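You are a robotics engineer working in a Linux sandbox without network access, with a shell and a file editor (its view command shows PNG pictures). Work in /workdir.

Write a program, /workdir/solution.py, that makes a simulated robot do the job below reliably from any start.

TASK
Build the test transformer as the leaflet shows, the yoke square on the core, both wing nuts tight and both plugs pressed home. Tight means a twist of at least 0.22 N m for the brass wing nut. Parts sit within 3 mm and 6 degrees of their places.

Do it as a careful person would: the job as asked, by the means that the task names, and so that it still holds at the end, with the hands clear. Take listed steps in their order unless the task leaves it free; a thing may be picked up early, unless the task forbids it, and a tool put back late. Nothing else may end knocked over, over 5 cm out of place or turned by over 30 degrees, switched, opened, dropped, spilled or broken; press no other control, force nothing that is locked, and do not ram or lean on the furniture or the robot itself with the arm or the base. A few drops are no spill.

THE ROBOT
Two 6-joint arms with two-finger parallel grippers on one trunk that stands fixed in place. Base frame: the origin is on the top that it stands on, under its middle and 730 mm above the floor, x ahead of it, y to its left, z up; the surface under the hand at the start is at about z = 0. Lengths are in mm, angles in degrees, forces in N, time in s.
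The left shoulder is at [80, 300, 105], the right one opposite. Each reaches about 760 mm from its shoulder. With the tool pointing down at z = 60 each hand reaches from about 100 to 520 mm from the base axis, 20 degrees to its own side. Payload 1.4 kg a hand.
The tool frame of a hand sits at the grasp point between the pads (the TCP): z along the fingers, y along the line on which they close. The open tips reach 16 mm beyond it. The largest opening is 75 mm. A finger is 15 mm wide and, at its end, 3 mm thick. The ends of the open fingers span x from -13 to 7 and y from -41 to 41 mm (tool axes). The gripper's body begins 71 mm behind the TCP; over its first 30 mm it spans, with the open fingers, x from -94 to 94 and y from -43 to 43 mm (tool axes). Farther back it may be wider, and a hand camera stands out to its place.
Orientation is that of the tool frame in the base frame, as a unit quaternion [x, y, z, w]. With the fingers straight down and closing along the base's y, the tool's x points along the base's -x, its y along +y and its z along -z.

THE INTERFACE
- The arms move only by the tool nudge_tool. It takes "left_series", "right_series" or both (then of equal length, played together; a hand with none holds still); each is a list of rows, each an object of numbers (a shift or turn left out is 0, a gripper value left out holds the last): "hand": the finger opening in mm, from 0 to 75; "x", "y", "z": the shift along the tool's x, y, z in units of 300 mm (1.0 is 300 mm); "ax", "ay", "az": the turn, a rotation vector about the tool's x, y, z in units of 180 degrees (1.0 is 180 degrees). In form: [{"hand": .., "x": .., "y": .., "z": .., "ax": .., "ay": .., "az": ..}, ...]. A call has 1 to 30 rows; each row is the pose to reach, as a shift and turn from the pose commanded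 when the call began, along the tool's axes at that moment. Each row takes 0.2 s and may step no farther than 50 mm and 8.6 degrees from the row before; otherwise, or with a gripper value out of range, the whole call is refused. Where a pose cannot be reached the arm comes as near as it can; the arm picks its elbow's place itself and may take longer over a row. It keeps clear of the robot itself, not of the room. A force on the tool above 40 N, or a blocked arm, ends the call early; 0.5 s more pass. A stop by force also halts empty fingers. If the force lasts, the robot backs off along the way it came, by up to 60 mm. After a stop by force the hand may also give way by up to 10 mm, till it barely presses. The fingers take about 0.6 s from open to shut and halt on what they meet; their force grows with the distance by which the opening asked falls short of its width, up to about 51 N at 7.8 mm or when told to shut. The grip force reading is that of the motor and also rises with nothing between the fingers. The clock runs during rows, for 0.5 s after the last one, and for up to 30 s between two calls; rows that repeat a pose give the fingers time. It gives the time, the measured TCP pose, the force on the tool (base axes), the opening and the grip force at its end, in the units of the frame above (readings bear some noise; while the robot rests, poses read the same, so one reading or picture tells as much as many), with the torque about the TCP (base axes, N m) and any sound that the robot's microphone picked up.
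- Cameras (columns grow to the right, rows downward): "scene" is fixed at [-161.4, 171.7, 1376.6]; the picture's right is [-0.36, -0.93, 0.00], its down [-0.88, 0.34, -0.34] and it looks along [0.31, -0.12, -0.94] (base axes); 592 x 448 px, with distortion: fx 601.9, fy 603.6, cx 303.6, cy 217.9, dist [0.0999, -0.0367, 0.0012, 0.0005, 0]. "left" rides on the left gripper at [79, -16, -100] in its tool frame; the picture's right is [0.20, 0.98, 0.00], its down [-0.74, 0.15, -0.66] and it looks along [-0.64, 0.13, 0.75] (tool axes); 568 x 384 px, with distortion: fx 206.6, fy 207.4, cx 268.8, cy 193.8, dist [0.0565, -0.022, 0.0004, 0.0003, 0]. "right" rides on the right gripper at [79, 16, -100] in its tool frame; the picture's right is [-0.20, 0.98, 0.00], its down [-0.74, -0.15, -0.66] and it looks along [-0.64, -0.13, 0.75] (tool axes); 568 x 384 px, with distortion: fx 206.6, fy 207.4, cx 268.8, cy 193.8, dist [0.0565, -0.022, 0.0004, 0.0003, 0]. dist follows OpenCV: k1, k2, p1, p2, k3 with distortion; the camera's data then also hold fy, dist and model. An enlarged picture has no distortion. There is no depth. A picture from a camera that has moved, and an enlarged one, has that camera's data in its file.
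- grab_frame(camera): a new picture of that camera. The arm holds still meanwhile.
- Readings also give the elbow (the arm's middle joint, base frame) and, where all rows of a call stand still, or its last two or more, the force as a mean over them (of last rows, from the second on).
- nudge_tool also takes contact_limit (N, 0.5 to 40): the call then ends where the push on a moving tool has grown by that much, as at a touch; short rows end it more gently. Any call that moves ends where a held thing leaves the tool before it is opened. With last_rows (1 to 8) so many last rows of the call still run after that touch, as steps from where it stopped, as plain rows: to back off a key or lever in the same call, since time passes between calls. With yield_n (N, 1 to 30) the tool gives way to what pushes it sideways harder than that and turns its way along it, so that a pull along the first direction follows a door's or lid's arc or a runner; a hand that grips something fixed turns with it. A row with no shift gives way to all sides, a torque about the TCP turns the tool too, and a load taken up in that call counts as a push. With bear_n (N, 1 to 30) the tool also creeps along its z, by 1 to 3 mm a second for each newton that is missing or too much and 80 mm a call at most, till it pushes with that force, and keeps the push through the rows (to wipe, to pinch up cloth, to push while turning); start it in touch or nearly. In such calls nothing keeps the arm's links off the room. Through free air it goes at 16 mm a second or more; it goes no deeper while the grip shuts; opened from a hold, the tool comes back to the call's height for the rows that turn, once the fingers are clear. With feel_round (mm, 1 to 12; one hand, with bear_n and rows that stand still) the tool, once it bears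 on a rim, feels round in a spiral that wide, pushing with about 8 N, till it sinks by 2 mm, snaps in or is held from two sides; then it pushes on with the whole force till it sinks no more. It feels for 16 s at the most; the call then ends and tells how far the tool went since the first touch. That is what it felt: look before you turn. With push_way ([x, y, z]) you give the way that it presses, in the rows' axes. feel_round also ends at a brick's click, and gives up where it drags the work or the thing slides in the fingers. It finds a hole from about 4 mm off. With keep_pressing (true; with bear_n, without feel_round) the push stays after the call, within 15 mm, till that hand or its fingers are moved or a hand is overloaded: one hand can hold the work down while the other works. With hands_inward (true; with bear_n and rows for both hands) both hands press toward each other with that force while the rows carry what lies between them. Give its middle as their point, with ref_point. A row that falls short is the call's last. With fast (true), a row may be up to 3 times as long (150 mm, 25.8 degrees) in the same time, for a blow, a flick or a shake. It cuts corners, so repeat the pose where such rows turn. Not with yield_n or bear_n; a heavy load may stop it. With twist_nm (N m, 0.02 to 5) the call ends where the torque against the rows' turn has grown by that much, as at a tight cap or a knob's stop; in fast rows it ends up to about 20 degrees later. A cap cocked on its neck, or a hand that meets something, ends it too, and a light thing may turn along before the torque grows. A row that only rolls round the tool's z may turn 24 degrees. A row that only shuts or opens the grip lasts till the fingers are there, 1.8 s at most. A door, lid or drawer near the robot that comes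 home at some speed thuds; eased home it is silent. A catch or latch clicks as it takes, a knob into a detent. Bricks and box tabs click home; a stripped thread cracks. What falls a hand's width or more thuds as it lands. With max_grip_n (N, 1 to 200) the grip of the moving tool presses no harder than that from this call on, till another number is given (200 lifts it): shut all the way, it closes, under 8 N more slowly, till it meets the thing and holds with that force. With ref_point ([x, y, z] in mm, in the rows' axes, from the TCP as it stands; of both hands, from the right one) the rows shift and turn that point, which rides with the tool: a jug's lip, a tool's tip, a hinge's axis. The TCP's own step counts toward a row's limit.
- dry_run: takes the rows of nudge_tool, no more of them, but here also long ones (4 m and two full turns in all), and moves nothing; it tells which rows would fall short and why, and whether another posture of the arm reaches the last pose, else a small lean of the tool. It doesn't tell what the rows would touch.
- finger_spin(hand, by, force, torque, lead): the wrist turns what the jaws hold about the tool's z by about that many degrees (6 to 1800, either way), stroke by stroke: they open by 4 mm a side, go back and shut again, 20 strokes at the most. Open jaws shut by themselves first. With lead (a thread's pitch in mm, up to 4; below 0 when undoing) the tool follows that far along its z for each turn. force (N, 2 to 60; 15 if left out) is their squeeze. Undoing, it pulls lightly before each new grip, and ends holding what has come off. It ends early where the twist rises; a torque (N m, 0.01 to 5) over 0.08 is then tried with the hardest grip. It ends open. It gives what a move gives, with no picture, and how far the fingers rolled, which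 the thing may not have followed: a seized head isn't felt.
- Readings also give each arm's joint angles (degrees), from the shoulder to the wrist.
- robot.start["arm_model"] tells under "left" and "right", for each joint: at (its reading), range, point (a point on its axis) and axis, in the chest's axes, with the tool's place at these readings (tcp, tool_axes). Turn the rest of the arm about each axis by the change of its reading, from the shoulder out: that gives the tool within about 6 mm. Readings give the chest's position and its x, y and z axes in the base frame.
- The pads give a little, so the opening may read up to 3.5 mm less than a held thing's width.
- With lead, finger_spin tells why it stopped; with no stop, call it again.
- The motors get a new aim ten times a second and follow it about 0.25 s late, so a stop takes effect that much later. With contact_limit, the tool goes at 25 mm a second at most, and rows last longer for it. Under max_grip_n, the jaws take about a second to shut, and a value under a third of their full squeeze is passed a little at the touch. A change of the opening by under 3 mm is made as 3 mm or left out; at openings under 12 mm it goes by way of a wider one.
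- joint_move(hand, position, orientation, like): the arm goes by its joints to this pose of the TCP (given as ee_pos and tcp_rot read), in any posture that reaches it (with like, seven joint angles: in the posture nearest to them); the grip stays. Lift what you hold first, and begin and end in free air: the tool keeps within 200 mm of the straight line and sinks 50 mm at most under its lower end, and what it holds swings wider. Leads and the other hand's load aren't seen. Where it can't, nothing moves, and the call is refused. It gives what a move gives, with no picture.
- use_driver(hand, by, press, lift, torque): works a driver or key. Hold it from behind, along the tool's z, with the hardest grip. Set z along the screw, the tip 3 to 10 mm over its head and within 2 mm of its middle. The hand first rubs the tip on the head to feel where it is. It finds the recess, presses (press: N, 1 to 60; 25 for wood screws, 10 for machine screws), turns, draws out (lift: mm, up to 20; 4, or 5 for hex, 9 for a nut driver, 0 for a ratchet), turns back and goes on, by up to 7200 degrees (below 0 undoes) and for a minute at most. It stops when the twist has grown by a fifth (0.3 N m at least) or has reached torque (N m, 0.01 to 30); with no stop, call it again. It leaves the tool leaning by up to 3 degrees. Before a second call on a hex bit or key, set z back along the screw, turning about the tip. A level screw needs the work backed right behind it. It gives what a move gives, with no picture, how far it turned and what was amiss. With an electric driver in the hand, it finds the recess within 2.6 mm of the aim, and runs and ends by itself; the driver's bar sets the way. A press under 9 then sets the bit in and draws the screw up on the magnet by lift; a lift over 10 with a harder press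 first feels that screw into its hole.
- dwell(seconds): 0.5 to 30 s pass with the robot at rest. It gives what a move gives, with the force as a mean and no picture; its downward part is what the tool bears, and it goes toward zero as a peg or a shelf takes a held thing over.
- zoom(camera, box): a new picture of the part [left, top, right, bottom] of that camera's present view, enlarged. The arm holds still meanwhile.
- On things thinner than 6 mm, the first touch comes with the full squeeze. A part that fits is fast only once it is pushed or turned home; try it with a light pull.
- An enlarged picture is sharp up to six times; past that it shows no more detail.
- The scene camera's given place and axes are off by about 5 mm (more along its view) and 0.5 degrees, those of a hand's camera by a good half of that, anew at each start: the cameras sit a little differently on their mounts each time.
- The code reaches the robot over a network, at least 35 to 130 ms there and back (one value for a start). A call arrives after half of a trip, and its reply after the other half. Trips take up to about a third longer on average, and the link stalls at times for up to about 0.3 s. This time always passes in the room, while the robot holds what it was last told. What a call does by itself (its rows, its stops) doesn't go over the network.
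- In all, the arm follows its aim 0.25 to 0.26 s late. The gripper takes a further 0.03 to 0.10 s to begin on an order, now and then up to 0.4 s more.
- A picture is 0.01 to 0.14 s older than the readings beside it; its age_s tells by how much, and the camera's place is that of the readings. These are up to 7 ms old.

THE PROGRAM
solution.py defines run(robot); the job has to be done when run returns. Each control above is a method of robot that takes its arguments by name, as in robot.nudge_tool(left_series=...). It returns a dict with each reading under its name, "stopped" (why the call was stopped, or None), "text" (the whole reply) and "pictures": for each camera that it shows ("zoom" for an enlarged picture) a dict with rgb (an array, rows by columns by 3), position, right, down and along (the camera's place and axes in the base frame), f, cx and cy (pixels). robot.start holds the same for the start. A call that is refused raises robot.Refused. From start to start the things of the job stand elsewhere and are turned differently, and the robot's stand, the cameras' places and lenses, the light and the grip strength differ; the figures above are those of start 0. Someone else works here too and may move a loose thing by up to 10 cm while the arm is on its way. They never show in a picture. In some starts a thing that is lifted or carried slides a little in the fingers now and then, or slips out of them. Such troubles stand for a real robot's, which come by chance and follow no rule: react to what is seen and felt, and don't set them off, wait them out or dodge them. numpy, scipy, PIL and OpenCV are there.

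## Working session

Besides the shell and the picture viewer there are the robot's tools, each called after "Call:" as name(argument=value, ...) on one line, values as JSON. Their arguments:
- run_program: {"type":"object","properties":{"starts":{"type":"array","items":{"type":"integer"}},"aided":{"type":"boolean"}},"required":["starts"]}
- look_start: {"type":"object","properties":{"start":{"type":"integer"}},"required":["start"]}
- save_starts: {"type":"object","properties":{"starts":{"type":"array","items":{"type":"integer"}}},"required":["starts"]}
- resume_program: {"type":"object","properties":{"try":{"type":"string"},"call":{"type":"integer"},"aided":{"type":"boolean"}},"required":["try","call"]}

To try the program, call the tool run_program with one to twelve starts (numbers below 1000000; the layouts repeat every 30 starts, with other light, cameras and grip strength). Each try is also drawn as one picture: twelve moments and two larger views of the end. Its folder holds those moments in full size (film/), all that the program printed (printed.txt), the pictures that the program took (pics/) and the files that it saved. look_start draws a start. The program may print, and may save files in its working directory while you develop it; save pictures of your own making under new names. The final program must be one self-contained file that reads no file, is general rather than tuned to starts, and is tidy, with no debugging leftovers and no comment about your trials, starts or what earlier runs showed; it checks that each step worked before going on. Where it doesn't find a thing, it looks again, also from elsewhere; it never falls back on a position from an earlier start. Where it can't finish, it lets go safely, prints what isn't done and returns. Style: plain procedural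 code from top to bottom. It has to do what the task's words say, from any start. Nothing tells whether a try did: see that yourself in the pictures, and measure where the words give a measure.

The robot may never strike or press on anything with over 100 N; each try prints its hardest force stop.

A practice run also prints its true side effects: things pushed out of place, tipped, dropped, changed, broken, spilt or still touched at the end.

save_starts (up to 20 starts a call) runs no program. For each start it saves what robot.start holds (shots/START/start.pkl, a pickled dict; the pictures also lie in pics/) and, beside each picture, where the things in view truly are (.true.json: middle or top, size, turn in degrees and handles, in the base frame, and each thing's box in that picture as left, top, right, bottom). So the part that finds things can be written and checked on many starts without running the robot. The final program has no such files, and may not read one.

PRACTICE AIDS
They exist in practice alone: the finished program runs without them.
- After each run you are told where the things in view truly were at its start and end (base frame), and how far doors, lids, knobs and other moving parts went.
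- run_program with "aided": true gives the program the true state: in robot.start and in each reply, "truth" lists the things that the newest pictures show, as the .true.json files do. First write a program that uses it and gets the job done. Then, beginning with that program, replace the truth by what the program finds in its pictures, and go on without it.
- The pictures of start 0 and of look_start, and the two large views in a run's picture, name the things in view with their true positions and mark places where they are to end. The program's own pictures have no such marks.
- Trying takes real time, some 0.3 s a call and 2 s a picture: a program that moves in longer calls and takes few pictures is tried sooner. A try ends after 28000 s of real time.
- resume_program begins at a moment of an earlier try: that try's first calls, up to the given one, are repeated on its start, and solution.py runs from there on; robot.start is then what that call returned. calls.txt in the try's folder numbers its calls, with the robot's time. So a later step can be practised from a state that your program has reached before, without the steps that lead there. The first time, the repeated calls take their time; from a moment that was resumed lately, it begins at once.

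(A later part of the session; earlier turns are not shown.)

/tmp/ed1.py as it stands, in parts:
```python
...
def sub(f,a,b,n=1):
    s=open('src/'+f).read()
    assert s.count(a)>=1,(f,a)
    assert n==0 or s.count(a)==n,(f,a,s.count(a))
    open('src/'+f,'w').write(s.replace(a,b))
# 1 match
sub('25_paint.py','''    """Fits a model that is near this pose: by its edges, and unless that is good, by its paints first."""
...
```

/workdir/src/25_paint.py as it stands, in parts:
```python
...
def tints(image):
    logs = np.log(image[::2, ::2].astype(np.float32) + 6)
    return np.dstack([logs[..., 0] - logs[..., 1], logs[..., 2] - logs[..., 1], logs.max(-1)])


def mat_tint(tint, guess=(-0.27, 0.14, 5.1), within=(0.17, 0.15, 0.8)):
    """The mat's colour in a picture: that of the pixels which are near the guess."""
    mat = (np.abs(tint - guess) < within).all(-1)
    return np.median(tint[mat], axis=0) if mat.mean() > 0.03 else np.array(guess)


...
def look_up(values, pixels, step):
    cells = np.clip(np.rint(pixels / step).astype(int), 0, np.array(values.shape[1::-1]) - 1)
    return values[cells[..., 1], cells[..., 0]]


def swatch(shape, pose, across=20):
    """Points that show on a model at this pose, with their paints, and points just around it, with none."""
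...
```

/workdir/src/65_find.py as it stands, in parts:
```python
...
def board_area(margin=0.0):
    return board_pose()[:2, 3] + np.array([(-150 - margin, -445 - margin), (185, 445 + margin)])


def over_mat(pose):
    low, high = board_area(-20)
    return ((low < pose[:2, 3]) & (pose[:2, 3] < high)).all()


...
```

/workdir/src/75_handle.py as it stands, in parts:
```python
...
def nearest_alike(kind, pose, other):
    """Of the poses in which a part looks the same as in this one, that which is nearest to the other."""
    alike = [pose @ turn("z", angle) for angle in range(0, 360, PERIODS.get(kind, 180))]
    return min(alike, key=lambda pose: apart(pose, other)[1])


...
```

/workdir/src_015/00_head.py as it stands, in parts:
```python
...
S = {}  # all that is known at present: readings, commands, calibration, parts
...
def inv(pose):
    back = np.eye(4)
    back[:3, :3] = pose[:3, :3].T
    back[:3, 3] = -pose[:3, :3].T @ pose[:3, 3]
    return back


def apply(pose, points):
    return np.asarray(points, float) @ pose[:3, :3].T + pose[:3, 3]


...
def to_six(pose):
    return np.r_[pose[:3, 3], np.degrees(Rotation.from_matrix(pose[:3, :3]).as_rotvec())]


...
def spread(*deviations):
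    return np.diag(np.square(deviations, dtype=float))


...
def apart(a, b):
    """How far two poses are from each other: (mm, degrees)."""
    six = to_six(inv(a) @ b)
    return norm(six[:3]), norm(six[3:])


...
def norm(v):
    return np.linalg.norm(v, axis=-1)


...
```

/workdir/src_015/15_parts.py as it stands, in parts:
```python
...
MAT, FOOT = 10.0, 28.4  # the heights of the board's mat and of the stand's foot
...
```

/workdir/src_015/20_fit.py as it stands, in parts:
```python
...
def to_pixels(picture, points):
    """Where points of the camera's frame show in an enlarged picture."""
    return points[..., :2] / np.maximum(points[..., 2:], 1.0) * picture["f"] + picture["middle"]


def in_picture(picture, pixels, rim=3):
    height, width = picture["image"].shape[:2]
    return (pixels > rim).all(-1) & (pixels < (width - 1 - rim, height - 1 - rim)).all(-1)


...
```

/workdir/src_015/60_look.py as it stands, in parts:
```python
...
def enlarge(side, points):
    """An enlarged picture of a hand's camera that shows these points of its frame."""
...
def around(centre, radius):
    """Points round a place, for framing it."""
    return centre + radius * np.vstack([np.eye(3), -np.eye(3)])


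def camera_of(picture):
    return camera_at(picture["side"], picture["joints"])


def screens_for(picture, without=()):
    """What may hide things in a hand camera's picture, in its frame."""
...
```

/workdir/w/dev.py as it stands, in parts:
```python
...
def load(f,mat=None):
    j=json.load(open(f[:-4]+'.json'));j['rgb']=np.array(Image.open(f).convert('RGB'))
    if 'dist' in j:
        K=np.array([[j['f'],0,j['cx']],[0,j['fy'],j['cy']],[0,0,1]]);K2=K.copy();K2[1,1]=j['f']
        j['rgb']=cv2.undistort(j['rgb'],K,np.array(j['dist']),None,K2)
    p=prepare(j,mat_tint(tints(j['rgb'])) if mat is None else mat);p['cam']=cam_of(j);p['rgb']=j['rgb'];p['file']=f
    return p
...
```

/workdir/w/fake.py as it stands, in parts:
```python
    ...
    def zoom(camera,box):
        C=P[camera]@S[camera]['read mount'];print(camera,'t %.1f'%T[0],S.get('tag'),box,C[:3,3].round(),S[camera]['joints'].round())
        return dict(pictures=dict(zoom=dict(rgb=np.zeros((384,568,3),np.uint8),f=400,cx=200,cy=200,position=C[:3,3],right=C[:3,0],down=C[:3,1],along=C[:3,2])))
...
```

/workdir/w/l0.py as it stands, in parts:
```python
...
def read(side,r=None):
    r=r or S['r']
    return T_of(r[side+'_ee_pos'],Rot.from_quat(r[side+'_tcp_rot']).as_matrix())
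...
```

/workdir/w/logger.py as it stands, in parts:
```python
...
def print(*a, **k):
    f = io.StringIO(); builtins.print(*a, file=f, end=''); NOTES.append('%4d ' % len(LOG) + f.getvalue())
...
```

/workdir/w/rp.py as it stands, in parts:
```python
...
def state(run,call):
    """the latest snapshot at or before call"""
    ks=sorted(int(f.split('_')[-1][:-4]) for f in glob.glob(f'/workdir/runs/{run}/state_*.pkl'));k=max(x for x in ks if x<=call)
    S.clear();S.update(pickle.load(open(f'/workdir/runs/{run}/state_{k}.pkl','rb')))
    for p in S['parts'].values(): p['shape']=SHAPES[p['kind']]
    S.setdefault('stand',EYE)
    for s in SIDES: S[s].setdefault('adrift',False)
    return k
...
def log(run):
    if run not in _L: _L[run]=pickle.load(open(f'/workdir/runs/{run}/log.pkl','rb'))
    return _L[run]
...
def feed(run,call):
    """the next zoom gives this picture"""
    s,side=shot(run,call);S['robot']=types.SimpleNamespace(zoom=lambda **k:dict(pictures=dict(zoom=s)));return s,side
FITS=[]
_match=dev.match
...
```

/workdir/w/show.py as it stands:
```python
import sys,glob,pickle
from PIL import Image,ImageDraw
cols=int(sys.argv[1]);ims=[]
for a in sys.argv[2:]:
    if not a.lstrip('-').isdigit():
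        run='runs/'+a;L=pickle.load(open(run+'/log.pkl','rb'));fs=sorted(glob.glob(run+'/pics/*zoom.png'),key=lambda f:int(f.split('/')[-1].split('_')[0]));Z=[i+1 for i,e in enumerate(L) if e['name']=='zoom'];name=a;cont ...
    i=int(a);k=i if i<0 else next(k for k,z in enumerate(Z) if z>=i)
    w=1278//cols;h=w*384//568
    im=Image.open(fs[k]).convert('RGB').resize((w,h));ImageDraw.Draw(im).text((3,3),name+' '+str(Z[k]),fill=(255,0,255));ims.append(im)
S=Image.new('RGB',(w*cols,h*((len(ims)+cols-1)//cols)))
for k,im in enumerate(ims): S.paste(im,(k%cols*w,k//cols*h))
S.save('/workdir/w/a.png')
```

```bash
cd /workdir; grep -n "search\|look" runs/018_start54/notes.txt | awk '$2<=60' | cut -c1-120 | head -30; python3 w/show.py 4 018_start54 385 393 395 397 407 409 411 413 415 417 419 421 423 425 427 433; sed -n '/^def search/,/^def see_part/p' src/65_find.py
```

```text
11:  49   71.6 search red coil met 0.82 like 0.89 seen 1.00 n 260
12:  49   71.6 search blue coil met 0.83 like 0.69 seen 1.00 n 262
13:  49   71.6 search plate met 0.94 like 0.83 seen 0.87 n 211
14:  49   71.6 search bar met 1.00 like 0.80 seen 0.90 n 167
15:  49   71.6 search yoke met 0.86 like 0.75 seen 0.97 n 95
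16:  49   71.6 search holder met 0.75 like 0.65 seen 1.00 n 173
17:  49   71.6 search left spacer met 0.97 like 0.80 seen 1.00 n 149
18:  49   71.6 search right spacer met 0.96 like 0.79 seen 0.97 n 99
19:  49   71.6 search lamp plug met 0.97 like 0.91 seen 1.00 n 70
20:  49   71.6 search bridging plug met 0.66 like 0.62 seen 1.00 n 38
21:  49   71.6 search left nut met 0.88 like 0.79 seen 1.00 n 43
22:  49   71.6 search right nut met 0.72 like 0.81 seen 1.00 n 60
def search(name, pictures, usual=True, starts=(), floor=MAT):
    """Looks for a part at these poses and all over the pictures, and notes where it lies if it is there."""
    part, found, tried, fits = S["parts"][name], [], [], []
    shape, small = part["shape"], part["kind"] in SMALL
    ways = rests(part["kind"])[:1 + small + (part["kind"] == "nut") if usual else None]
    ways, part["pose"] = [(shift(0, 0, floor - MAT) @ rest, turns) for rest, turns in ways], None
    area = board_area(55 if small or "coil" in name else 0 if usual else 25)
    for picture in pictures:
        screens = screens_for(picture, ["stand"] * (floor > MAT))
        view = picture, screens, depth_map(picture, screens)
        found += [(*guess, view) for guess in guesses(shape, ways, picture, camera_of(picture), view[2], area)]
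    found.sort(key=lambda guess: -guess[0])
    for score, pose, step, (picture, screens, depths) in [(2, pose, 4.0, view) for pose in starts] + found:
        if len(tried) == 10 or score < max(0.35, 0.7 * found[0][0] if found else 0):
            break
        if any(seen is picture and apart(pose, other)[0] < 15 and apart(pose, other)[1] < 25 for seen, other in tried):
            continue
        tried.append((picture, pose))
        doubt = planar_doubt(shape, pose, step, step, 3, 1 + 5 * small, 1 + 5 * small, 7)
        both = [match(shape, inv(camera_of(picture)) @ pose, picture, screens, doubt, 0.8, depths)]
        if name == "bridging plug":
            both.append(judge(dict(both[0], pose=both[0]["pose"] @ shift(0, 0, 26) @ turn("y", 180)), shape, picture, depths))
        for fit in both:
            pose, worth = camera_of(picture) @ fit["pose"], fit["worth"] * min(1, fit["seen"] + 0.15)
            if worth > 0.56 and (score == 2 or not overlaps(name, pose)):
                worth += 0.7 * pins_show(shape, fit["pose"], picture, screens) if "plug" in name else 0
                worth *= 0.88 if "coil" in name and pose[2, 2] < 0.7 else 1  # its far end may hide the sockets
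                worth *= 0.8 ** sum(norm(pose[:3, 3] - place) < 15 for place in part["refuted"])
                fits.append((worth, fit, picture))
    note("search " + name, max(fits, key=lambda entry: entry[0])[1] if fits else None)
    if fits:
        note_pose(name, *max(fits, key=lambda entry: entry[0])[1:])
    return bool(fits)


def note_pose(name, fit, picture):
    """Notes where a part was seen. One that lies level on the mat or its rack also calibrates the arm."""
    part, pose = S["parts"][name], camera_of(picture) @ fit["pose"]
    height = rests(part["kind"])[0][0][2, 3]
    sure = part["kind"] not in SMALL and fit["worth"] > 0.75 and fit["seen"] > 0.7
    if sure and abs(pose[2, 3] - height) < 5 and apart(pose, level(pose, height))[1] < 3:
        doubt = np.linalg.inv(fit["information"] + 1e-3 * np.eye(6)) + spread(0, 0, 0.5, 0.2, 0.2, 0)
        S["sightings"].append((picture["side"], picture["joints"], fit["pose"], doubt, height))
        calibrate()
    part["pose"] = pose = camera_of(picture) @ fit["pose"]
    if name + " rack" in S["parts"] and S["parts"][name + " rack"]["pose"] is None and abs(pose[2, 3] - MAT - 12) < 5:
        S["parts"][name + " rack"]["pose"] = level(pose, MAT)


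def survey(side, places, distances=(290, 250, 215)):
    """Pictures of these places on the board."""
    pictures = []
    for x, y in places:
        target = apply(board_pose(), (x, y, MAT))
        if go_and_see(side, target, distances):
            pictures.append(enlarge(side, apply(inv(camera_at(side)), target + block((-100, 100), (-125, 125), (0, 0)))))
    return pictures


def at_rest(kind, pose):
    """The pose in which a part would rest that was seen like this, or None if it is near none."""
    middle = SHAPES[kind]["corners"].mean(0)
    for rest, _ in rests(kind):
        spin = pose[:3, :3] @ rest[:3, :3].T
        near = turn("z", bearing((spin[0, 0] + spin[1, 1], spin[1, 0] - spin[0, 1]))) @ rest
        miss = apply(pose, middle) - apply(near, middle)
        if abs(miss[2]) < 4 and apart(pose, near)[1] < (11 if kind == "nut" else 6):
            return shift(*miss[:2]) @ near
    return None


def frame_part(side, shape, pose, margin):
    """An enlarged picture of a model at this pose."""
    corners = shape["corners"]
    return enlarge(side, apply(inv(camera_at(side)) @ pose, corners + margin * np.sign(corners - corners.mean(0))))


def see_part(side, name, unsure=4.0):
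```

View /workdir/w/a.png

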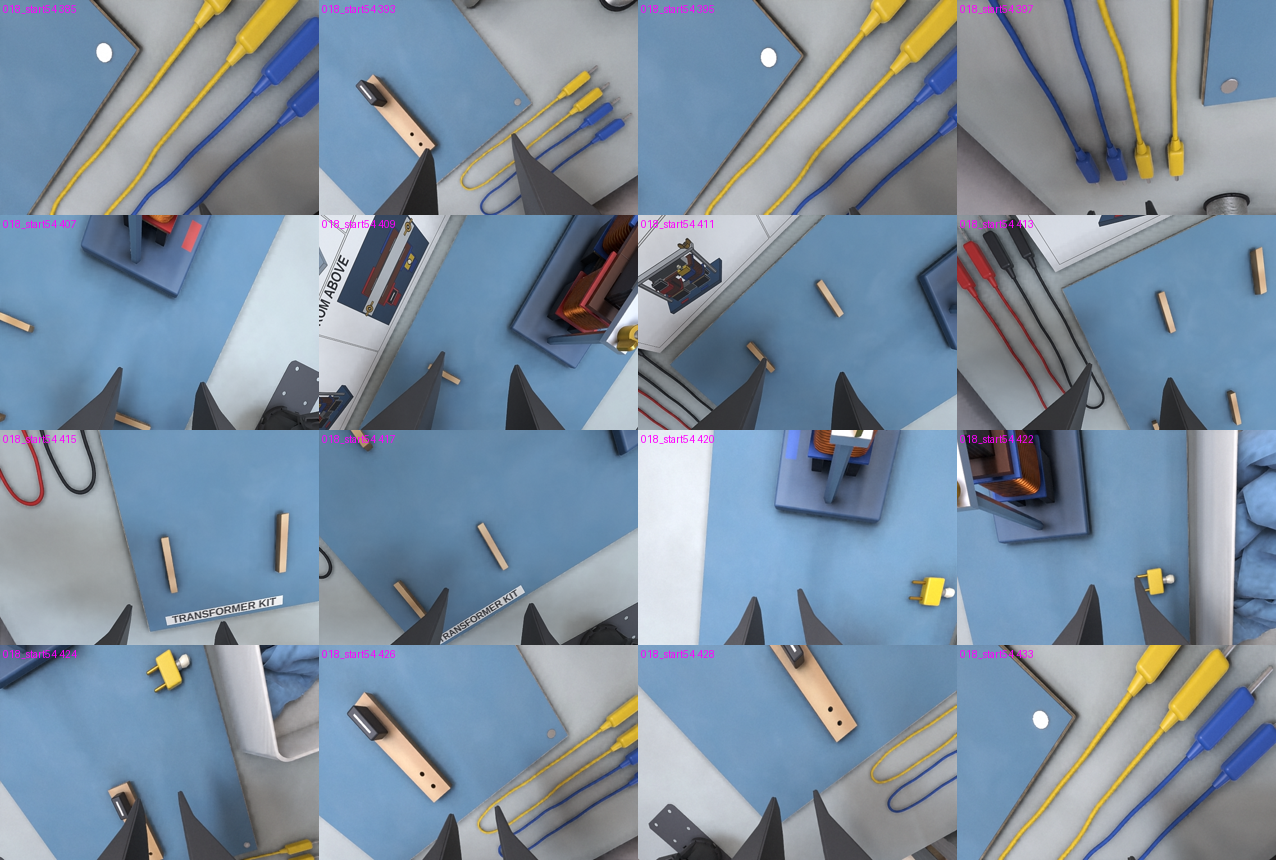

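```bash
cd /workdir; cat w/v9.py; sed -n '/^def overlaps/,/^def search/p' src/65_find.py; sed -n '/^def look_round/,/^def /p' src/*.py; sed -n '/^def guesses/,/^$^/p' src/25_paint.py; sed -n '/^def board_area/,/^def /p;/^def screens_for/,/^def /p' src/*.py
```

```text
from rp import *
import dev,time,sys
dev.note=lambda *a,**k:None
dev.print=lambda *a,**k:None
run,name=sys.argv[1],sys.argv[2];ims=[]
for call in map(int,sys.argv[3:]):
    state(run,call-1);s,side=feed(run,call);FITS.clear();t=time.time()
    for sd in SIDES: S[sd]['holds']=None
    S['parts'][name]['refuted']=[];pic=enlarge(side,around(np.array([0,0,100.]),10))
    ok=search(name,[pic],False);p=S['parts'][name]['pose']
    print(run,call,name,ok,'%.1fs'%(time.time()-t))
    for f in FITS:
        P=camera_of(pic)@f[1]['pose'];print('   w %.2f met %.2f like %.2f seen %.2f n %d'%tuple(f[1][k] for k in('worth','met','like','seen','count')),apply(P,f[0]['corners'].mean(0)).round(0),'up',P[2,:3],'yaw %.0f'%bearing(P[:2,0]),'ov' if overlaps(name,P) else '')
    best=max(FITS,key=lambda f:f[1]['worth']) if FITS else None
    ims.append(cv2.resize(draw([best] if best else [],s,1),(639,432)))
while len(ims)%2: ims.append(ims[0]*0)
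Image.fromarray(np.vstack([np.hstack(ims[i:i+2]) for i in range(0,len(ims),2)])).save('a.png')
def overlaps(name, pose):
    """Whether a part at this pose would lie deep inside a thing that is known."""
    others = things_around("holder" if "plug" in name else None)[1:]
    return gap(held_balls(S["parts"][name]["shape"], EYE), pose, others) < -4.5


def pins_show(shape, pose, picture, screens):
    """How much speaks for a plug's pins being where this pose has them; 0 if they would be hidden."""
    points = apply(pose, [(0, y, -z) for y in (-9.5, 9.5) for z in np.linspace(3, 14, 12)])
    points -= 2.2 * unit(points)
    pixels = to_pixels(picture, points)
    seen = in_picture(picture, pixels) & ~hidden(points, [(shape, pose, -0.2), *screens])
    return np.mean(seen * (look_up(paint_map(picture, "brass"), pixels, 2) - 0.3))


def search(name, pictures, usual=True, starts=(), floor=MAT):
def look_round(usual=True, aside=0):
    """Pictures the whole board, and finds all that is loose on it anew."""
    pictures = []
    for side, s in zip(SIDES, (1, -1)):
        park(other_side(side))
        places = ((-50, 130), (95, 130), (95, 270), (95, 390), (-50, 390), (-50, 270))
        pictures += survey(side, [(x - aside, s * (y - aside)) for x, y in places])
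    park("right")
    loose = [name for name, part in S["parts"].items() if part["seat"] is None and "rack" not in name]
    for name in loose:
        S["parts"][name]["pose"] = None
    for name in loose:
        if not search(name, pictures) and not usual:
            search(name, pictures, False)


def grip_doubt(side, scale):
def guesses(shape, ways, picture, camera, depths, area):
    """Where a model may lie in a picture, going by its paints: (score, pose, how far off it may be)."""
    middle, extent, back = shape["corners"].mean(0), np.ptp(shape["corners"], axis=0), inv(camera)
    size = 0.8 * np.sqrt(np.prod(np.sort(extent)[1:]))
    height = min(apply(ways[0][0], middle)[2] + 4, MAT + 29)  # the stand's paint is on its foot
    for place in blobs(picture, shape["paints"][0], size, camera, height, depths, area):
        for rest, turns in ways:
            rest = shift(*-apply(rest, middle)[:2]) @ rest
            steps = np.maximum(np.abs(rest[:2, :3]) @ extent, 30) * 0.09
            grid = np.array([(0, 0)] + [(i, j) for i in range(-3, 4) for j in range(-3, 4)]) * steps
            for angle in turns:
                poses = scatter(shift(*place[:2]) @ turn("z", angle), np.c_[grid, np.zeros((len(grid), 4))]) @ rest
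                like, seen = likeness(shape, back @ poses, picture, depths, 15)
                corners = shape["corners"] @ poses[:, :2, :3].transpose(0, 2, 1) + poses[:, None, :2, 3]
                score = like * np.minimum(seen + 0.15, 1) * ((corners > area[0]) & (corners < area[1])).all((1, 2))
                yield score.max(), poses[score.argmax()], steps.mean()


def screens_for(picture, without=()):
    """What may hide things in a hand camera's picture, in its frame."""
    side, back = picture["side"], inv(camera_of(picture))
    screens = [(part["shape"], back @ part["pose"], 0.3) for name, part in S["parts"].items()
               if part["pose"] is not None and name not in without]
    hands = [(S[side], inv(S[side]["mount"]), picture["width"], 1.5)]
    if picture["other"] is not None:
        hands.append((S[other_side(side)], back @ picture["other"], S[other_side(side)]["width"], 3.0))
    for arm, tool, width, growth in hands:
        screens.append((hand_model(round(width)), tool, growth))
        if arm["holds"] and arm["holds"] not in without:
            screens.append((S["parts"][arm["holds"]]["shape"], tool @ arm["grip"], 0.7))
    return screens


def viewpoints(side, target, distances, way=(0, 0, -1)):
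def board_area(margin=0.0):
    return board_pose()[:2, 3] + np.array([(-150 - margin, -445 - margin), (185, 445 + margin)])


def over_mat(pose):
```

```bash
cd /workdir/w; python3 v9.py 018_start54 'bridging plug' 393 426 | cut -c1-150; python3 - <<'E'
from rp import *
state('018_start54',393)
for n in ('holder','bridging plug','lamp plug','stand'): print(n,to_six(S['parts'][n]['pose']).round(1))
print(board_area(55))
L=log('018_start54')
for e in L[385:394]:
    for t in e['reply'].get('truth',[]):
        if any(k in t['name'] for k in('holder','plug','board')): print({k:v for k,v in t.items() if k!='box'})
    break
E
sed -n '/^def blobs/,/^def guesses/p' ../src/25_paint.py
```

```text
018_start54 393 bridging plug True 3.7s
   w 0.43 met 0.62 like 0.63 seen 0.93 n 21 [ 460. -350.   31.] up [0.   0.01 1.  ] yaw 84 
   w 0.51 met 0.61 like 0.55 seen 0.78 n 28 [ 481. -352.   30.] up [ 0.   -0.02 -1.  ] yaw 87 ov
   w 0.61 met 0.78 like 0.52 seen 1.00 n 27 [ 507. -352.   31.] up [ 0.01 -0.01  1.  ] yaw 88 
   w 0.49 met 0.57 like 0.51 seen 1.00 n 35 [ 506. -353.   31.] up [ 0.04 -0.   -1.  ] yaw 89 ov
   w 0.55 met 0.73 like 0.39 seen 0.86 n 30 [ 474. -351.   26.] up [ 0.01  1.   -0.  ] yaw -89 
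   w 0.28 met 0.33 like 0.58 seen 0.89 n 27 [ 464. -352.   26.] up [-0.  1. -0.] yaw -102 
   w 0.30 met 0.34 like 0.52 seen 0.91 n 32 [ 458. -353.   26.] up [-0.    1.   -0.01] yaw 102 
   w 0.50 met 0.61 like 0.47 seen 0.92 n 33 [ 494. -353.   26.] up [-0.1   1.    0.01] yaw 86 ov
   w 0.35 met 0.42 like 0.48 seen 1.00 n 33 [ 504. -355.   26.] up [-0.02  1.    0.  ] yaw -119 ov
   w 0.26 met 0.37 like 0.43 seen 0.87 n 27 [ 442. -384.   26.] up [0.02 1.   0.  ] yaw 107 
018_start54 426 bridging plug True 3.2s
   w 0.69 met 0.70 like 0.64 seen 1.00 n 43 [ 531. -366.   32.] up [0.06 0.01 1.  ] yaw 87 
   w 0.42 met 0.43 like 0.63 seen 1.00 n 44 [ 510. -371.   30.] up [ 0.05  0.01 -1.  ] yaw 87 ov
   w 0.26 met 0.30 like 0.54 seen 1.00 n 44 [ 466. -371.   26.] up [0.01 1.   0.01] yaw -120 
   w 0.35 met 0.42 like 0.49 seen 1.00 n 31 [ 464. -363.   31.] up [-0.01  0.01  1.  ] yaw 86 
   w 0.51 met 0.70 like 0.38 seen 1.00 n 40 [ 485. -349.   31.] up [-0.13 -0.02 -0.99] yaw 86 
   w 0.22 met 0.26 like 0.49 seen 1.00 n 46 [ 464. -368.   26.] up [0. 1. 0.] yaw -59 
   w 0.32 met 0.38 like 0.51 seen 1.00 n 40 [ 463. -375.   31.] up [-0.01  0.01 -1.  ] yaw 95 
   w 0.35 met 0.44 like 0.43 seen 1.00 n 54 [ 464. -375.   17.] up [-1.  0. -0.] yaw -72 
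   w 0.40 met 0.48 like 0.49 seen 1.00 n 46 [ 456. -381.   17.] up [-1.    0.01 -0.  ] yaw 171 
   w 0.26 met 0.35 like 0.39 seen 1.00 n 49 [ 506. -370.   26.] up [-0.04  1.    0.  ] yaw -92 
holder [ 372.5 -235.5   11.3    0.4   -0.1  179.6]
bridging plug [ 507.3 -352.4   51.9 -124.4  129.1    0.5]
lamp plug [474.4 -72.9  15.9  -3.7  91.1   3.5]
stand [345.1  96.6   0.    0.    0.   -0.4]
[[ 140.15 -403.44]
 [ 530.15  596.56]]
{'name': 'bridging plug', 'centre': [370.0, -189.0, 32.0], 'size': [32.0, 13.0, 41.0], 'yaw': -92.0, 'tilt': 0, 'foot_top_z': [11.0, 52.0]}
{'name': 'lamp plug', 'centre': [485.0, -70.0, 17.0], 'size': [32.0, 13.0, 49.0], 'yaw': 95.0, 'tilt': 90, 'foot_top_z': [10.0, 23.0]}
{'name': 'yellow test plug', 'centre': [592.0, -386.0, 7.0], 'size': [13.0, 13.0, 62.0], 'yaw': -90.0, 'tilt': 90, 'foot_top_z': [0.0, 13.0]}
{'name': 'yellow test plug', 'centre': [592.0, -358.0, 7.0], 'size': [13.0, 13.0, 62.0], 'yaw': -90.0, 'tilt': 90, 'foot_top_z': [0.0, 13.0]}
{'name': 'blue test plug', 'centre': [592.0, -411.0, 7.0], 'size': [13.0, 13.0, 62.0], 'yaw': -90.0, 'tilt': 90, 'foot_top_z': [0.0, 13.0]}
def blobs(picture, paint, size, camera, height, depths, area):
    """The places at this height, inside the area, where unexplained patches of a paint and of that size show."""
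    rows, columns = depths.shape
    pixels = np.stack(np.meshgrid(np.arange(columns), np.arange(rows)), -1) * 4.0
    rays = np.dstack([(pixels - picture["middle"]) / picture["f"], np.ones(depths.shape)]) @ camera[:3, :3].T
    far = (height - camera[2, 3]) / np.minimum(rays[..., 2], -0.05)
    places = camera[:3, 3] + rays * far[..., None]
    inside = ((places[..., :2] > area[0]) & (places[..., :2] < area[1])).all(-1) & np.isinf(depths)
    if not inside.any():
        return []
    patch = cv2.resize(paint_map(picture, paint), (columns, rows), interpolation=cv2.INTER_AREA) * inside
    sigma = 0.3 * size * picture["f"] / np.median(far[inside]) / 4
    strength = cv2.GaussianBlur(patch, (0, 0), sigma) - 0.6 * cv2.GaussianBlur(patch, (0, 0), 2.5 * sigma)
    peaks = (strength == cv2.dilate(strength, np.ones((2 * int(sigma) + 3,) * 2))) & (strength > 0.1)
    return places[peaks][np.argsort(-strength[peaks])][:5]


def planar_doubt(shape, pose, *deviations):
    """A doubt along the base's axes about a model's middle, in the model's own frame."""
    lever = carry(inv(pose) @ shift(*apply(pose, shape["corners"].mean(0))))
    return lever @ spread(*deviations) @ lever.T


def guesses(shape, ways, picture, camera, depths, area):
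```

View /workdir/w/a.png

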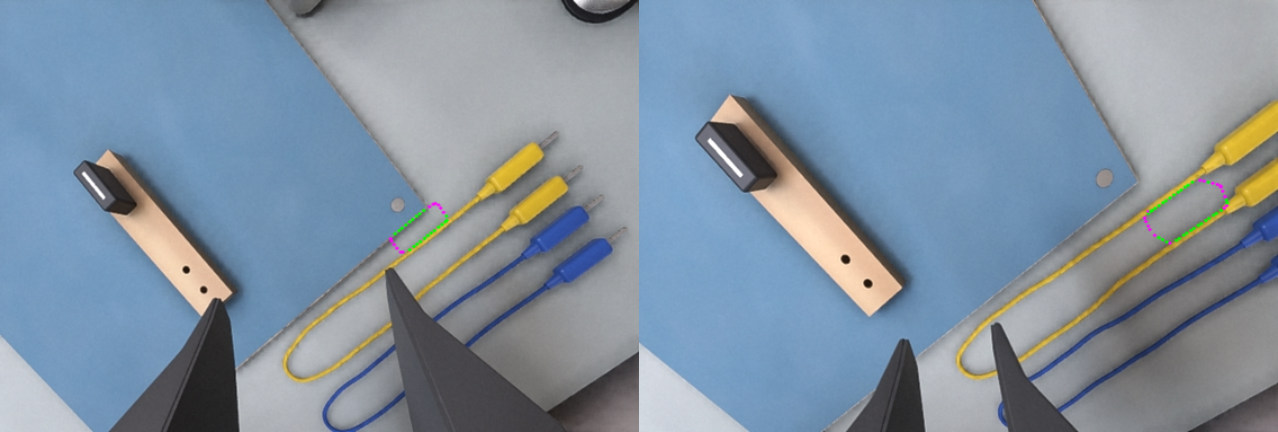

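```bash
cd /workdir; sed -n 1,112p src/25_paint.py; sed -n '/^def over_mat/,/^def /p;/^def board_pose/,/^def /p' src/*.py; ls shots | tr '\n' ' '
```

```text
# ---------------------------------------------------------------- finding things by their paints

# The ranges of log(red / green), log(blue / green) and log(brightness), each against the mat's.
PAINTS = {"red": ((0.6, 9), (-0.35, 0.1), (-9, 9)), "blue": ((-0.5, 0.25), (0.2, 0.9), (-9, 9)),
          "brass": ((0.2, 0.65), (-9, -0.22), (-9, 9)), "brown": ((0.38, 0.7), (-0.38, -0.13), (-0.7, 0.2)),
          "dark": ((0.18, 0.33), (-0.18, 0.02), (-9, -0.15)), "tan": ((0.3, 0.52), (-0.58, -0.25), (-0.7, 0.5)),
          "yellow": ((0.22, 0.5), (-9, -0.6), (-0.4, 0.6)), "steel": ((0.15, 0.33), (-0.2, -0.05), (0.05, 9)),
          "slate": ((-0.03, 0.12), (0.07, 0.14), (-0.5, 0.3))}


def tints(image):
    logs = np.log(image[::2, ::2].astype(np.float32) + 6)
    return np.dstack([logs[..., 0] - logs[..., 1], logs[..., 2] - logs[..., 1], logs.max(-1)])


def mat_tint(tint, guess=(-0.27, 0.14, 5.1), within=(0.17, 0.15, 0.8)):
    """The mat's colour in a picture: that of the pixels which are near the guess."""
    mat = (np.abs(tint - guess) < within).all(-1)
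    return np.median(tint[mat], axis=0) if mat.mean() > 0.03 else np.array(guess)


def paint_map(picture, paint):
    """How much each pixel of a picture, at half its size, looks like a paint."""
    if "tints" not in picture:
        tint = tints(picture["image"])
        picture["tints"] = tint - mat_tint(tint, picture["mat"], (0.09, 0.05, 0.6))
    if paint not in picture:
        low, high = np.array(PAINTS[paint]).T
        beyond = np.maximum(np.maximum(low - picture["tints"], picture["tints"] - high), 0) / (0.045, 0.045, 0.15)
        deep_shade = np.clip(-0.6 - picture["tints"][..., 2], 0, 0.6) * (paint == "dark")
        picture[paint] = np.maximum(np.exp(-0.5 * (beyond ** 2).sum(-1)), deep_shade)
    return picture[paint]


def depth_map(picture, screens):
    """How far the nearest of the screens is from the camera, at a quarter of the picture's size."""
    height, width = picture["image"].shape[:2]
    pixels = np.stack(np.meshgrid(np.arange(0, width, 4), np.arange(0, height, 4)), -1)
    rays = np.c_[((pixels - picture["middle"]) / picture["f"]).reshape(-1, 2), np.ones(pixels.size // 2)]
    depths = [cast(rays, shape, pose, growth + 0.5)[0] for shape, pose, growth in screens]
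    return np.min([np.full(len(rays), np.inf), *depths], axis=0).reshape(pixels.shape[:2])


def look_up(values, pixels, step):
    cells = np.clip(np.rint(pixels / step).astype(int), 0, np.array(values.shape[1::-1]) - 1)
    return values[cells[..., 1], cells[..., 0]]


def swatch(shape, pose, across=20):
    """Points that show on a model at this pose, with their paints, and points just around it, with none."""
    growth = 2 + 0.04 * np.ptp(shape["corners"], axis=0).min()
    corners = apply(pose, shape["corners"] + growth * np.sign(shape["corners"] - shape["corners"].mean(0)))
    middle, size, angle = cv2.minAreaRect((corners[:, :2] / np.maximum(corners[:, 2:], 20)).astype(np.float32))
    step = np.sqrt(size[0] * size[1]) / across
    grid = np.stack(np.meshgrid(*[np.arange(step / 2, s, step) - s / 2 for s in size]), -1).reshape(-1, 2)
    rays = np.c_[grid @ turn("z", -angle)[:2, :2] + middle, np.ones(len(grid))]
    shares, solids = cast(rays, shape, pose)
    shares[solids < 0] = cast(rays[solids < 0], shape, pose, growth)[0]
    hit = np.isfinite(shares)
    return apply(inv(pose), rays[hit] * shares[hit, None]), np.array([*shape["paints"], ""])[solids[hit]]


def likeness(shape, poses, picture, depths, across=20):
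    """For like poses of a model: how well its paints show in the picture, and how much of it is in view."""
    points, paints = swatch(shape, poses[0], across)
    points = points @ poses[:, :3, :3].transpose(0, 2, 1) + poses[:, None, :3, 3]
    pixels = to_pixels(picture, points)
    inside, nearest = in_picture(picture, pixels, 0), look_up(depths, pixels, 4)
    seen, total, weight = inside & (nearest > points[..., 2] - 2), 0.0, 1e-9
    for paint in PAINTS.keys() & set(paints):
        own = paints == paint
        share = seen[:, own] / np.sqrt(own.sum())
        total = total + (share * look_up(paint_map(picture, paint), pixels[:, own], 2)).sum(1)
        weight = weight + share.sum(1) + 0.05 * np.sqrt(own.sum())
    rim = paints == ""
    free = (inside & np.isinf(nearest))[:, rim]
    spill = (free * look_up(paint_map(picture, shape["paints"][0]), pixels[:, rim], 2)).sum(1) / (free.sum(1) + 2)
    return total / weight - 0.6 * spill, seen[:, ~rim].sum(1) / max((~rim).sum(), 1)


def scatter(pose, sixes):
    poses = np.tile(EYE, (len(sixes), 1, 1))
    poses[:, :3, :3], poses[:, :3, 3] = Rotation.from_rotvec(np.radians(sixes[:, 3:])).as_matrix(), sixes[:, :3]
    return pose @ poses


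def align_paints(shape, pose, picture, depths, doubt):
    """The pose, within the doubt, at which a model's paints show best."""
    random, stiffness = np.random.default_rng(1), np.linalg.inv(doubt)
    mean, width = np.zeros(6), 1.5 * doubt
    for _ in range(6):
        sixes = np.vstack([mean, random.multivariate_normal(mean, width, 300, method="eigh")])
        score = likeness(shape, scatter(pose, sixes), picture, depths, 28)[0]
        best = sixes[np.argsort(0.004 * ((sixes @ stiffness) * sixes).sum(1) - score)[:25]]
        mean, width = best.mean(0), 0.8 * np.cov(best.T) + 0.2 * width
    return pose @ from_six(mean)


def judge(fit, shape, picture, depths):
    """Adds to a fit how much of the model is in view, and its worth from 0 to 1."""
    like, seen = likeness(shape, fit["pose"][None], picture, depths, 28)
    worth = (fit["met"] * np.clip(like[0] + 0.35, 0, 1) + 0.4 * max(like[0] - 0.65, 0)) * min(1, fit["count"] / 30)
    return dict(fit, seen=seen[0], like=like[0], worth=worth)


def match(shape, pose, picture, screens, doubt, good=0.75, depths=None):
    """Fits a model that is near this pose: by its edges, and unless that is good, by its paints first.

    A fit that could slide along the edges which it has met is also tried farther along them.
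    """
    depths = depth_map(picture, screens) if depths is None else depths
    random, fits = np.random.default_rng(2), []
def board_pose():
    return shift(*S["errors"][36:38]) @ turn("z", S["errors"][38])


def stand_pose():
def over_mat(pose):
    low, high = board_area(-20)
    return ((low < pose[:2, 3]) & (pose[:2, 3] < high)).all()


def overlaps(name, pose):
0 1 10 11 12 13 14 15 16 17 18 19 2 20 21 22 23 24 25 26 27 28 29 3 4 5 6 7 8 9 
```

```bash
cd /workdir/w; cat > z1.py <<'E'
import pickle,glob,numpy as np,json
np.set_printoptions(precision=0,suppress=True,linewidth=170)
rows={}
for f in sorted(glob.glob('../runs/01[4-8]*/log.pkl')):
    L=pickle.load(open(f,'rb'));first={}
    for e in L[:50]:
        for t in e['reply'].get('truth',[]): first.setdefault(t['name']+str(round(t['centre'][1]/15) if 'nut' in t['name'] or 'spacer' in t['name'] else ''),t) if 'centre' in t else 0
    st=[t for k,t in first.items() if 'stand' in k]
    if not st: print(f,list(first));continue
    s=np.array(st[0]['centre'])
    for k,t in first.items():
        rows.setdefault(t['name'],[]).append(np.r_[np.array(t['centre'])-s*(1,1,0),t['tilt']])
for k,v in rows.items():
    v=np.array(v)
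    if any(w in k for w in('nut','coil','bridg','lamp','spacer','holder','board','yoke','bar','plate')): print(k,len(v),'min',v.min(0),'max',v.max(0))
v=np.array(rows['bridging plug']);print(np.unique(v.round(0)[:,2:],axis=0,return_counts=True))
v=np.array(rows['lamp plug']);print(np.unique(v.round(0)[:,2:],axis=0,return_counts=True))
E
python3 z1.py; sed -n '/^def enlarge/,/^def /p' ../src/60_look.py; grep -n "^KINDS" -A6 ../src/*.py
```

```text
../runs/014_start0/log.pkl []
def enlarge(side, points):
    """An enlarged picture of a hand's camera that shows these points of its frame."""
    shot = S["robot"].zoom(camera=side, box=box_around(S[side]["lens"], points))["pictures"]["zoom"]
    S[side]["joints"] = solve(SHOULDER[side], camera_pose(shot) @ inv(S[side]["read mount"]))
    other = tool_at(other_side(side))
    return dict(prepare(shot, S[side]["mat"]), side=side, joints=S[side]["joints"], width=S[side]["width"],
                other=other if norm((other - tool_at(side))[:3, 3]) < 450 else None)


def around(centre, radius):
../src/65_find.py:4:KINDS = {"stand": "stand", "red coil": "red coil", "blue coil": "blue coil", "plate": "plate", "bar": "bar",
../src/65_find.py-5-         "plate rack": "plate rack", "bar rack": "bar rack", "yoke": "yoke", "holder": "holder",
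../src/65_find.py-6-         "left spacer": "spacer", "right spacer": "spacer", "lamp plug": "lamp plug",
../src/65_find.py-7-         "bridging plug": "bridging plug", "left nut": "nut", "right nut": "nut"}
../src/65_find.py-8-LOOSE = [name for name in KINDS if name not in ("stand", "plate rack", "bar rack", "holder")]
../src/65_find.py-9-PERIODS = {"spacer": 90, "red coil": 360, "blue coil": 360}  # the turns after which parts look the same; else 180
../src/65_find.py-10-SMALL = ("nut", "lamp plug", "bridging plug")Traceback (most recent call last):
  File "/workdir/w/z1.py", line 12, in <module>
    rows.setdefault(t['name'],[]).append(np.r_[np.array(t['centre'])-s*(1,1,0),t['tilt']])
                                                                               ~^^^^^^^^
KeyError: 'tilt'
```

```bash
cd /workdir/w; sed -i "s/t\['tilt'\]/t.get('tilt',-1)/" z1.py; python3 z1.py
```

```text
../runs/014_start0/log.pkl []
fibre spacer 96 min [ -88. -291.   14.    0.] max [ 87. 240.  14.   0.]
red coil 48 min [ -6. 149.  35.   0.] max [ 51. 233.  35.   0.]
blue coil 48 min [ -58. -375.   35.    0.] max [ 144. -150.   35.    0.]
insulating plate 48 min [-65. 335.  25.   0.] max [-65. 335.  25.   0.]
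iron yoke 48 min [  5. 269.  23.   0.] max [ 50. 337.  23.   0.]
clamp bar 48 min [110. 270.  26.   0.] max [110. 270.  26.   0.]
brass wing nut 93 min [ -86. -346.   18.    0.] max [ 86. -67.  20.  90.]
bridging plug 48 min [ -88. -350.   17.    0.] max [  86. -125.   32.   90.]
lamp plug 48 min [  16. -456.   12.   86.] max [157. -95.  17. 108.]
transformer kit board 48 min [19.  0. 13.  0.] max [20.  0. 13.  0.]
(array([[17., 90.],
       [31.,  3.],
       [32.,  0.]]), array([45,  2,  1]))
(array([[ 12., 108.],
       [ 15.,  86.],
       [ 16.,  96.],
       [ 17.,  90.]]), array([ 2,  2,  4, 40]))
```

```bash
cd /workdir/w; cat > z2.py <<'E'
from rp import *
import dev
out=[]
for d in sorted(glob.glob('../runs/01[5-8]*')):
    run=d.split('/')[-1];L=log(run);n=0
    fs=sorted(glob.glob(f'{d}/pics/*zoom.png'),key=lambda f:int(f.split('/')[-1].split('_')[0]))
    Z=[e for e in L if e['name']=='zoom'];state(run,200)
    vals=[]
    for e,f in zip(Z,fs):
        for t in e['reply'].get('truth',[]):
            if t['name']=='bridging plug' and t['centre'][2]<35:
                b=[v for k,v in t.items() if 'box' in k]
                if not b: continue
                b=b[0]
                if isinstance(b,dict): b=b.get('zoom')
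                if b is None: continue
                l,tp,r,bt=b
                if l<3 or tp<3 or r>564 or bt>380: continue
                im=np.array(Image.open(f).convert('RGB'));ti=tints(im);ti=ti-mat_tint(ti,S[e['args']['camera']]['mat'],(0.09,0.05,0.6))
                c=ti[int(tp/2):int(bt/2),int(l/2):int(r/2)].reshape(-1,3)
                c=c[(c[:,0]>0.15)&(c[:,0]<0.36)&(c[:,1]>-0.2)&(c[:,1]<0.05)]
                if len(c)>30: vals.append(np.percentile(c[:,2],(50,80)))
    if vals: print(run,len(vals),np.array(vals).max(0),np.median(vals,0))
    _L={}
    import rp;rp._L.clear()
E
python3 - <<'E'
import pickle
L=pickle.load(open('/workdir/runs/018_start54/log.pkl','rb'));print([t for t in L[392]['reply']['truth'] if 'bridg' in t['name']], L[392]['reply'].keys())
E
```

```text
[{'name': 'bridging plug', 'centre': [370.0, -189.0, 32.0], 'size': [32.0, 13.0, 41.0], 'yaw': -92.0, 'tilt': 0, 'foot_top_z': [11.0, 52.0]}] dict_keys(['stopped', 'text', '1.61 times; it has an f, cx and cy of its own', 'truth'])
```

```bash
cd /workdir/w; cat > z2.py <<'E'
from rp import *
import dev,rp
dev.note=lambda *a,**k:None
def survey_pics(run):
    k=min(int(f.split('_')[-1][:-4]) for f in glob.glob(f'/workdir/runs/{run}/state_*.pkl'));state(run,k);L=log(run)
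    Z=[i+1 for i,e in enumerate(L[:k]) if e['name']=='zoom'][-12:];pics=[]
    for c in Z:
        s,side=feed(run,c);pics.append(enlarge(side,around(np.array([0,0,100.]),10)))
    return pics
def truth(run,name,upto=60):
    return [t for e in log(run)[:upto] for t in e['reply'].get('truth',[]) if t['name']==name]
if __name__=='__main__':
  for d in sorted(glob.glob('../runs/01[5-8]*')):
    run=d.split('/')[-1];pics=survey_pics(run);part=S['parts']['bridging plug'];t=truth(run,'bridging plug')
    if part['pose'] is None: print(run,'none');continue
    err=norm(apply(part['pose'],(0,0,5.5))-t[0]['centre']);vals=[]
    for p in pics:
        pose=inv(camera_of(p))@part['pose'];px=to_pixels(p,apply(pose,[(0,0,13)]))
        if not in_picture(p,px,25)[0]: continue
        scr=screens_for(p,['bridging plug']);f=_m=rp._match(part['shape'],pose,p,scr,spread(3,3,3,3,3,3),0.8)
        if f['seen']<0.9 or f['worth']<0.6: continue
        pts,pa=swatch(part['shape'],f['pose']);px=to_pixels(p,apply(f['pose'],pts[pa=='dark']))
        vals.append(np.percentile(look_up(p['tints'],px,2)[:,2],(20,50,80)))
    print(run,'err %.0f'%err,len(vals),np.max(vals,0) if vals else '',np.min(vals,0) if vals else '');rp._L.clear()
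E
time python3 z2.py
```

```text
Traceback (most recent call last):
  File "/workdir/w/z2.py", line 14, in <module>
    run=d.split('/')[-1];pics=survey_pics(run);part=S['parts']['bridging plug'];t=truth(run,'bridging plug')
                              ~~~~~~~~~~~^^^^^
  File "/workdir/w/z2.py", line 8, in survey_pics
    s,side=feed(run,c);pics.append(enlarge(side,around(np.array([0,0,100.]),10)))
           ~~~~^^^^^^^
  File "/workdir/w/rp.py", line 25, in feed
    s,side=shot(run,call);S['robot']=types.SimpleNamespace(zoom=lambda **k:dict(pictures=dict(zoom=s)));return s,side
           ~~~~^^^^^^^^^^
  File "/workdir/w/rp.py", line 21, in shot
    if last and 'left' in S: note_readings(last[-1])
                             ~~~~~~~~~~~~~^^^^^^^^^^
  File "/workdir/src/50_move.py", line 13, in note_readings
    S["snaps"] += "heard: snap" in reply["text"]
    ~^^^^^^^^^
KeyError: 'snaps'

real	0m0.579s
user	0m0.510s
sys	0m0.063s
```

```bash
cd /workdir/w; sed -i "s/    S.setdefault('stand',EYE)/    S.setdefault('stand',EYE);S.setdefault('snaps',0)/" rp.py; time python3 z2.py
```

```text
015_start1 err 4 3 [-0.59 -0.34 -0.32] [-0.86 -0.82 -0.77]
015_start10 err 3 3 [-0.61 -0.37 -0.35] [-0.76 -0.48 -0.45]
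015_start11 err 4 3 [-0.64 -0.42 -0.36] [-0.98 -0.86 -0.83]
015_start12 err 3 2 [-0.59 -0.38 -0.36] [-0.66 -0.48 -0.44]
015_start13 err 3 3 [-0.63 -0.32 -0.29] [-0.95 -0.72 -0.63]
015_start15 err 3 3 [-0.52 -0.32 -0.29] [-0.78 -0.69 -0.65]
015_start16 err 7 3 [-0.6  -0.45 -0.42] [-0.8  -0.69 -0.63]
015_start18 err 6 2 [-0.7  -0.55 -0.52] [-0.81 -0.76 -0.66]
015_start22 err 1 3 [-0.75 -0.39 -0.37] [-0.94 -0.83 -0.78]
015_start3 err 3 3 [-0.58 -0.43 -0.42] [-0.75 -0.66 -0.61]
015_start4 err 6 4 [-0.6  -0.41 -0.39] [-1.04 -0.61 -0.56]
015_start7 err 10 3 [-0.86 -0.46 -0.25] [-1.11 -0.77 -0.55]Traceback (most recent call last):
  File "/workdir/w/z2.py", line 14, in <module>
    run=d.split('/')[-1];pics=survey_pics(run);part=S['parts']['bridging plug'];t=truth(run,'bridging plug')
                              ~~~~~~~~~~~^^^^^
  File "/workdir/w/z2.py", line 8, in survey_pics
    s,side=feed(run,c);pics.append(enlarge(side,around(np.array([0,0,100.]),10)))
                                   ~~~~~~~^^^^^^^^^^^^^^^^^^^^^^^^^^^^^^^^^^^^^^
  File "/workdir/src/60_look.py", line 22, in enlarge
    shot = S["robot"].zoom(camera=side, box=box_around(S[side]["lens"], points))["pictures"]["zoom"]
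                                                       ~^^^^^^
KeyError: 'scene'

real	0m9.817s
user	0m9.625s
sys	0m0.160s
```

```bash
cd /workdir; cp -r src src_018; cat /tmp/ed1.py | head -12; python3 - <<'E'
exec(open('/tmp/ed1.py').read().split('# 1 match')[0])
sub('65_find.py','''def search(name, pictures''','''def plausible(name, pose):
    """How much a part that seems to lie at this pose is to be believed, from 0 to 1."""
    part, holder = S["parts"][name], S["parts"]["holder"]["pose"]
    trust = 0.8 ** sum(norm(pose[:3, 3] - place) < 15 for place in part["refuted"])
    if "coil" in name and pose[2, 2] < 0.7:  # its far end may hide the sockets
        trust *= 0.88
    if "plug" in name and pose[2, 2] > 0.7 and holder is not None and norm((pose - holder)[:2, 3]) > 55:
        trust *= 0.7
    if name == "bridging plug" and not over_mat(pose):  # shade on the table has its paint
        trust *= 0.8
    return trust


def search(name, pictures''')
sub('65_find.py','''screens_for(picture, ["stand"] * (floor > MAT))''','''screens_for(picture, ["stand"] * (floor > MAT) + ["holder"] * (name == "bridging plug"))''')
sub('65_find.py','''        if name == "bridging plug":
            both''','''        if name == "bridging plug" and pose[2, 2] < 0.7:
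            both''')
sub('65_find.py','''                worth *= 0.88 if "coil" in name and pose[2, 2] < 0.7 else 1  # its far end may hide the sockets
                worth *= 0.8 ** sum(norm(pose[:3, 3] - place) < 15 for place in part["refuted"])
                fits.append((worth, fit, picture))''','''                fits.append((worth * plausible(name, pose), fit, picture))''')
E
cd w; cat > z3.py <<'E'
from z2 import *
import time
names=sys.argv[2:] or ['bridging plug']
for d in sorted(glob.glob('../runs/'+sys.argv[1]+'*')):
    run=d.split('/')[-1]
    try: pics=survey_pics(run)
    except KeyError: continue
    for name in names:
        FITS.clear();old=S['parts'][name]['pose'];ok=search(name,pics);part=S['parts'][name];t=truth(run,name)
        mid=part['shape']['corners'].mean(0)
        ws=sorted([(round(f[1]['worth'],2),int(norm(apply(camera_of(f[2])@f[1]['pose'],mid)-t[0]['centre'])<18)) for f in FITS],reverse=True)
        print(run,name,ok and 'err %.0f'%norm(apply(part['pose'],mid)-t[0]['centre']),ok and 'vs old %.0f %.0f'%apart(nearest_alike(name,part['pose'],old),old),'best true',max([w for w,k in ws if k],default=0),'false',max([w for w,k in ws if not k],default=0))
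    rp._L.clear()
E
time python3 z3.py '01[5-8]'; python3 v9.py 018_start54 'bridging plug' 393 426 | cut -c1-150 | awk '$2>0.55 || /018/'
```

```text
import re
def sub(f,a,b,n=1):
    s=open('src/'+f).read()
    assert s.count(a)>=1,(f,a)
    assert n==0 or s.count(a)==n,(f,a,s.count(a))
    open('src/'+f,'w').write(s.replace(a,b))
# 1 match
sub('25_paint.py','''    """Fits a model that is near this pose: by its edges, and unless that is good, by its paints first."""
''','''    """Fits a model that is near this pose: by its edges, and unless that is good, by its paints first.

    A fit that could slide along the edges which it has met is also tried farther along them.
    """
015_start1 bridging plug err 4 vs old 0 1 best true 0.84 false 0.45
015_start10 bridging plug err 3 vs old 0 1 best true 0.89 false 0.5
015_start11 bridging plug err 4 vs old 0 0 best true 1.02 false 0.5
015_start12 bridging plug err 3 vs old 0 0 best true 0.95 false 0.45
015_start13 bridging plug err 3 vs old 0 0 best true 0.94 false 0.4
015_start15 bridging plug err 3 vs old 0 0 best true 0.9 false 0.53
015_start16 bridging plug err 7 vs old 0 1 best true 0.82 false 0.41
015_start18 bridging plug err 6 vs old 1 0 best true 0.77 false 0
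015_start22 bridging plug err 1 vs old 1 2 best true 0.77 false 0
015_start3 bridging plug err 3 vs old 0 0 best true 1.01 false 0.25
015_start4 bridging plug err 6 vs old 0 0 best true 0.93 false 0.66
015_start7 bridging plug err 10 vs old 0 0 best true 0.91 false 0.6
016_start32 bridging plug err 3 vs old 0 0 best true 1.04 false 0.68
016_start38 bridging plug err 6 vs old 0 0 best true 0.96 false 0.62
016_start39 bridging plug err 4 vs old 0 0 best true 1.03 false 0
016_start40 bridging plug err 1 vs old 0 0 best true 0.88 false 0.58
016_start44 bridging plug err 3 vs old 0 0 best true 0.92 false 0.48
016_start46 bridging plug err 6 vs old 0 1 best true 0.9 false 0.42
016_start47 bridging plug err 7 vs old 0 0 best true 0.96 false 0.48
016_start51 bridging plug err 7 vs old 0 0 best true 0.9 false 0.57
016_start52 bridging plug err 3 vs old 0 1 best true 0.93 false 0.37
017_start31 bridging plug False False best true 0 false 0.36
017_start35 bridging plug False False best true 0 false 0.38
018_start54 393 bridging plug True 3.1s
   w 0.57 met 0.58 like 0.63 seen 1.00 n 45 [ 363. -191.   26.] up [0.03 1.   0.  ] yaw 178 
   w 0.61 met 0.78 like 0.52 seen 1.00 n 27 [ 507. -352.   31.] up [ 0.01 -0.01  1.  ] yaw 88 
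   w 0.93 met 0.91 like 0.69 seen 1.00 n 35 [ 367. -192.   30.] up [0.02 0.   1.  ] yaw -3 ov
018_start54 426 bridging plug True 2.6s
   w 1.03 met 1.00 like 0.72 seen 1.00 n 45 [ 368. -194.   31.] up [ 0.03 -0.02  1.  ] yaw -2 
   w 1.01 met 0.98 like 0.73 seen 1.00 n 47 [ 367. -194.   30.] up [-0.03  0.01  1.  ] yaw 177 
   w 0.69 met 0.70 like 0.64 seen 1.00 n 43 [ 531. -366.   32.] up [0.06 0.01 1.  ] yaw 87 Traceback (most recent call last):
  File "/workdir/w/z3.py", line 12, in <module>
    print(run,name,ok and 'err %.0f'%norm(apply(part['pose'],mid)-t[0]['centre']),ok and 'vs old %.0f %.0f'%apart(nearest_alike(name,part['pose'],old),old),'best true',max([w for w,k in ws if k],default=0),'false',max([w for w,k in ws if not k],default=0))
                                                                                                                  ~~~~~~~~~~~~~^^^^^^^^^^^^^^^^^^^^^^^
  File "/workdir/src/75_handle.py", line 118, in nearest_alike
    return min(alike, key=lambda pose: apart(pose, other)[1])
  File "/workdir/src/75_handle.py", line 118, in <lambda>
    return min(alike, key=lambda pose: apart(pose, other)[1])
                                       ~~~~~^^^^^^^^^^^^^
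  File "/workdir/src/00_head.py", line 78, in apart
    six = to_six(inv(a) @ b)
                 ~~~~~~~^~~
ValueError: matmul: Input operand 1 does not have enough dimensions (has 0, gufunc core with signature (n?,k),(k,m?)->(n?,m?) requires 1)

real	2m2.030s
user	1m59.766s
sys	0m0.280s
```

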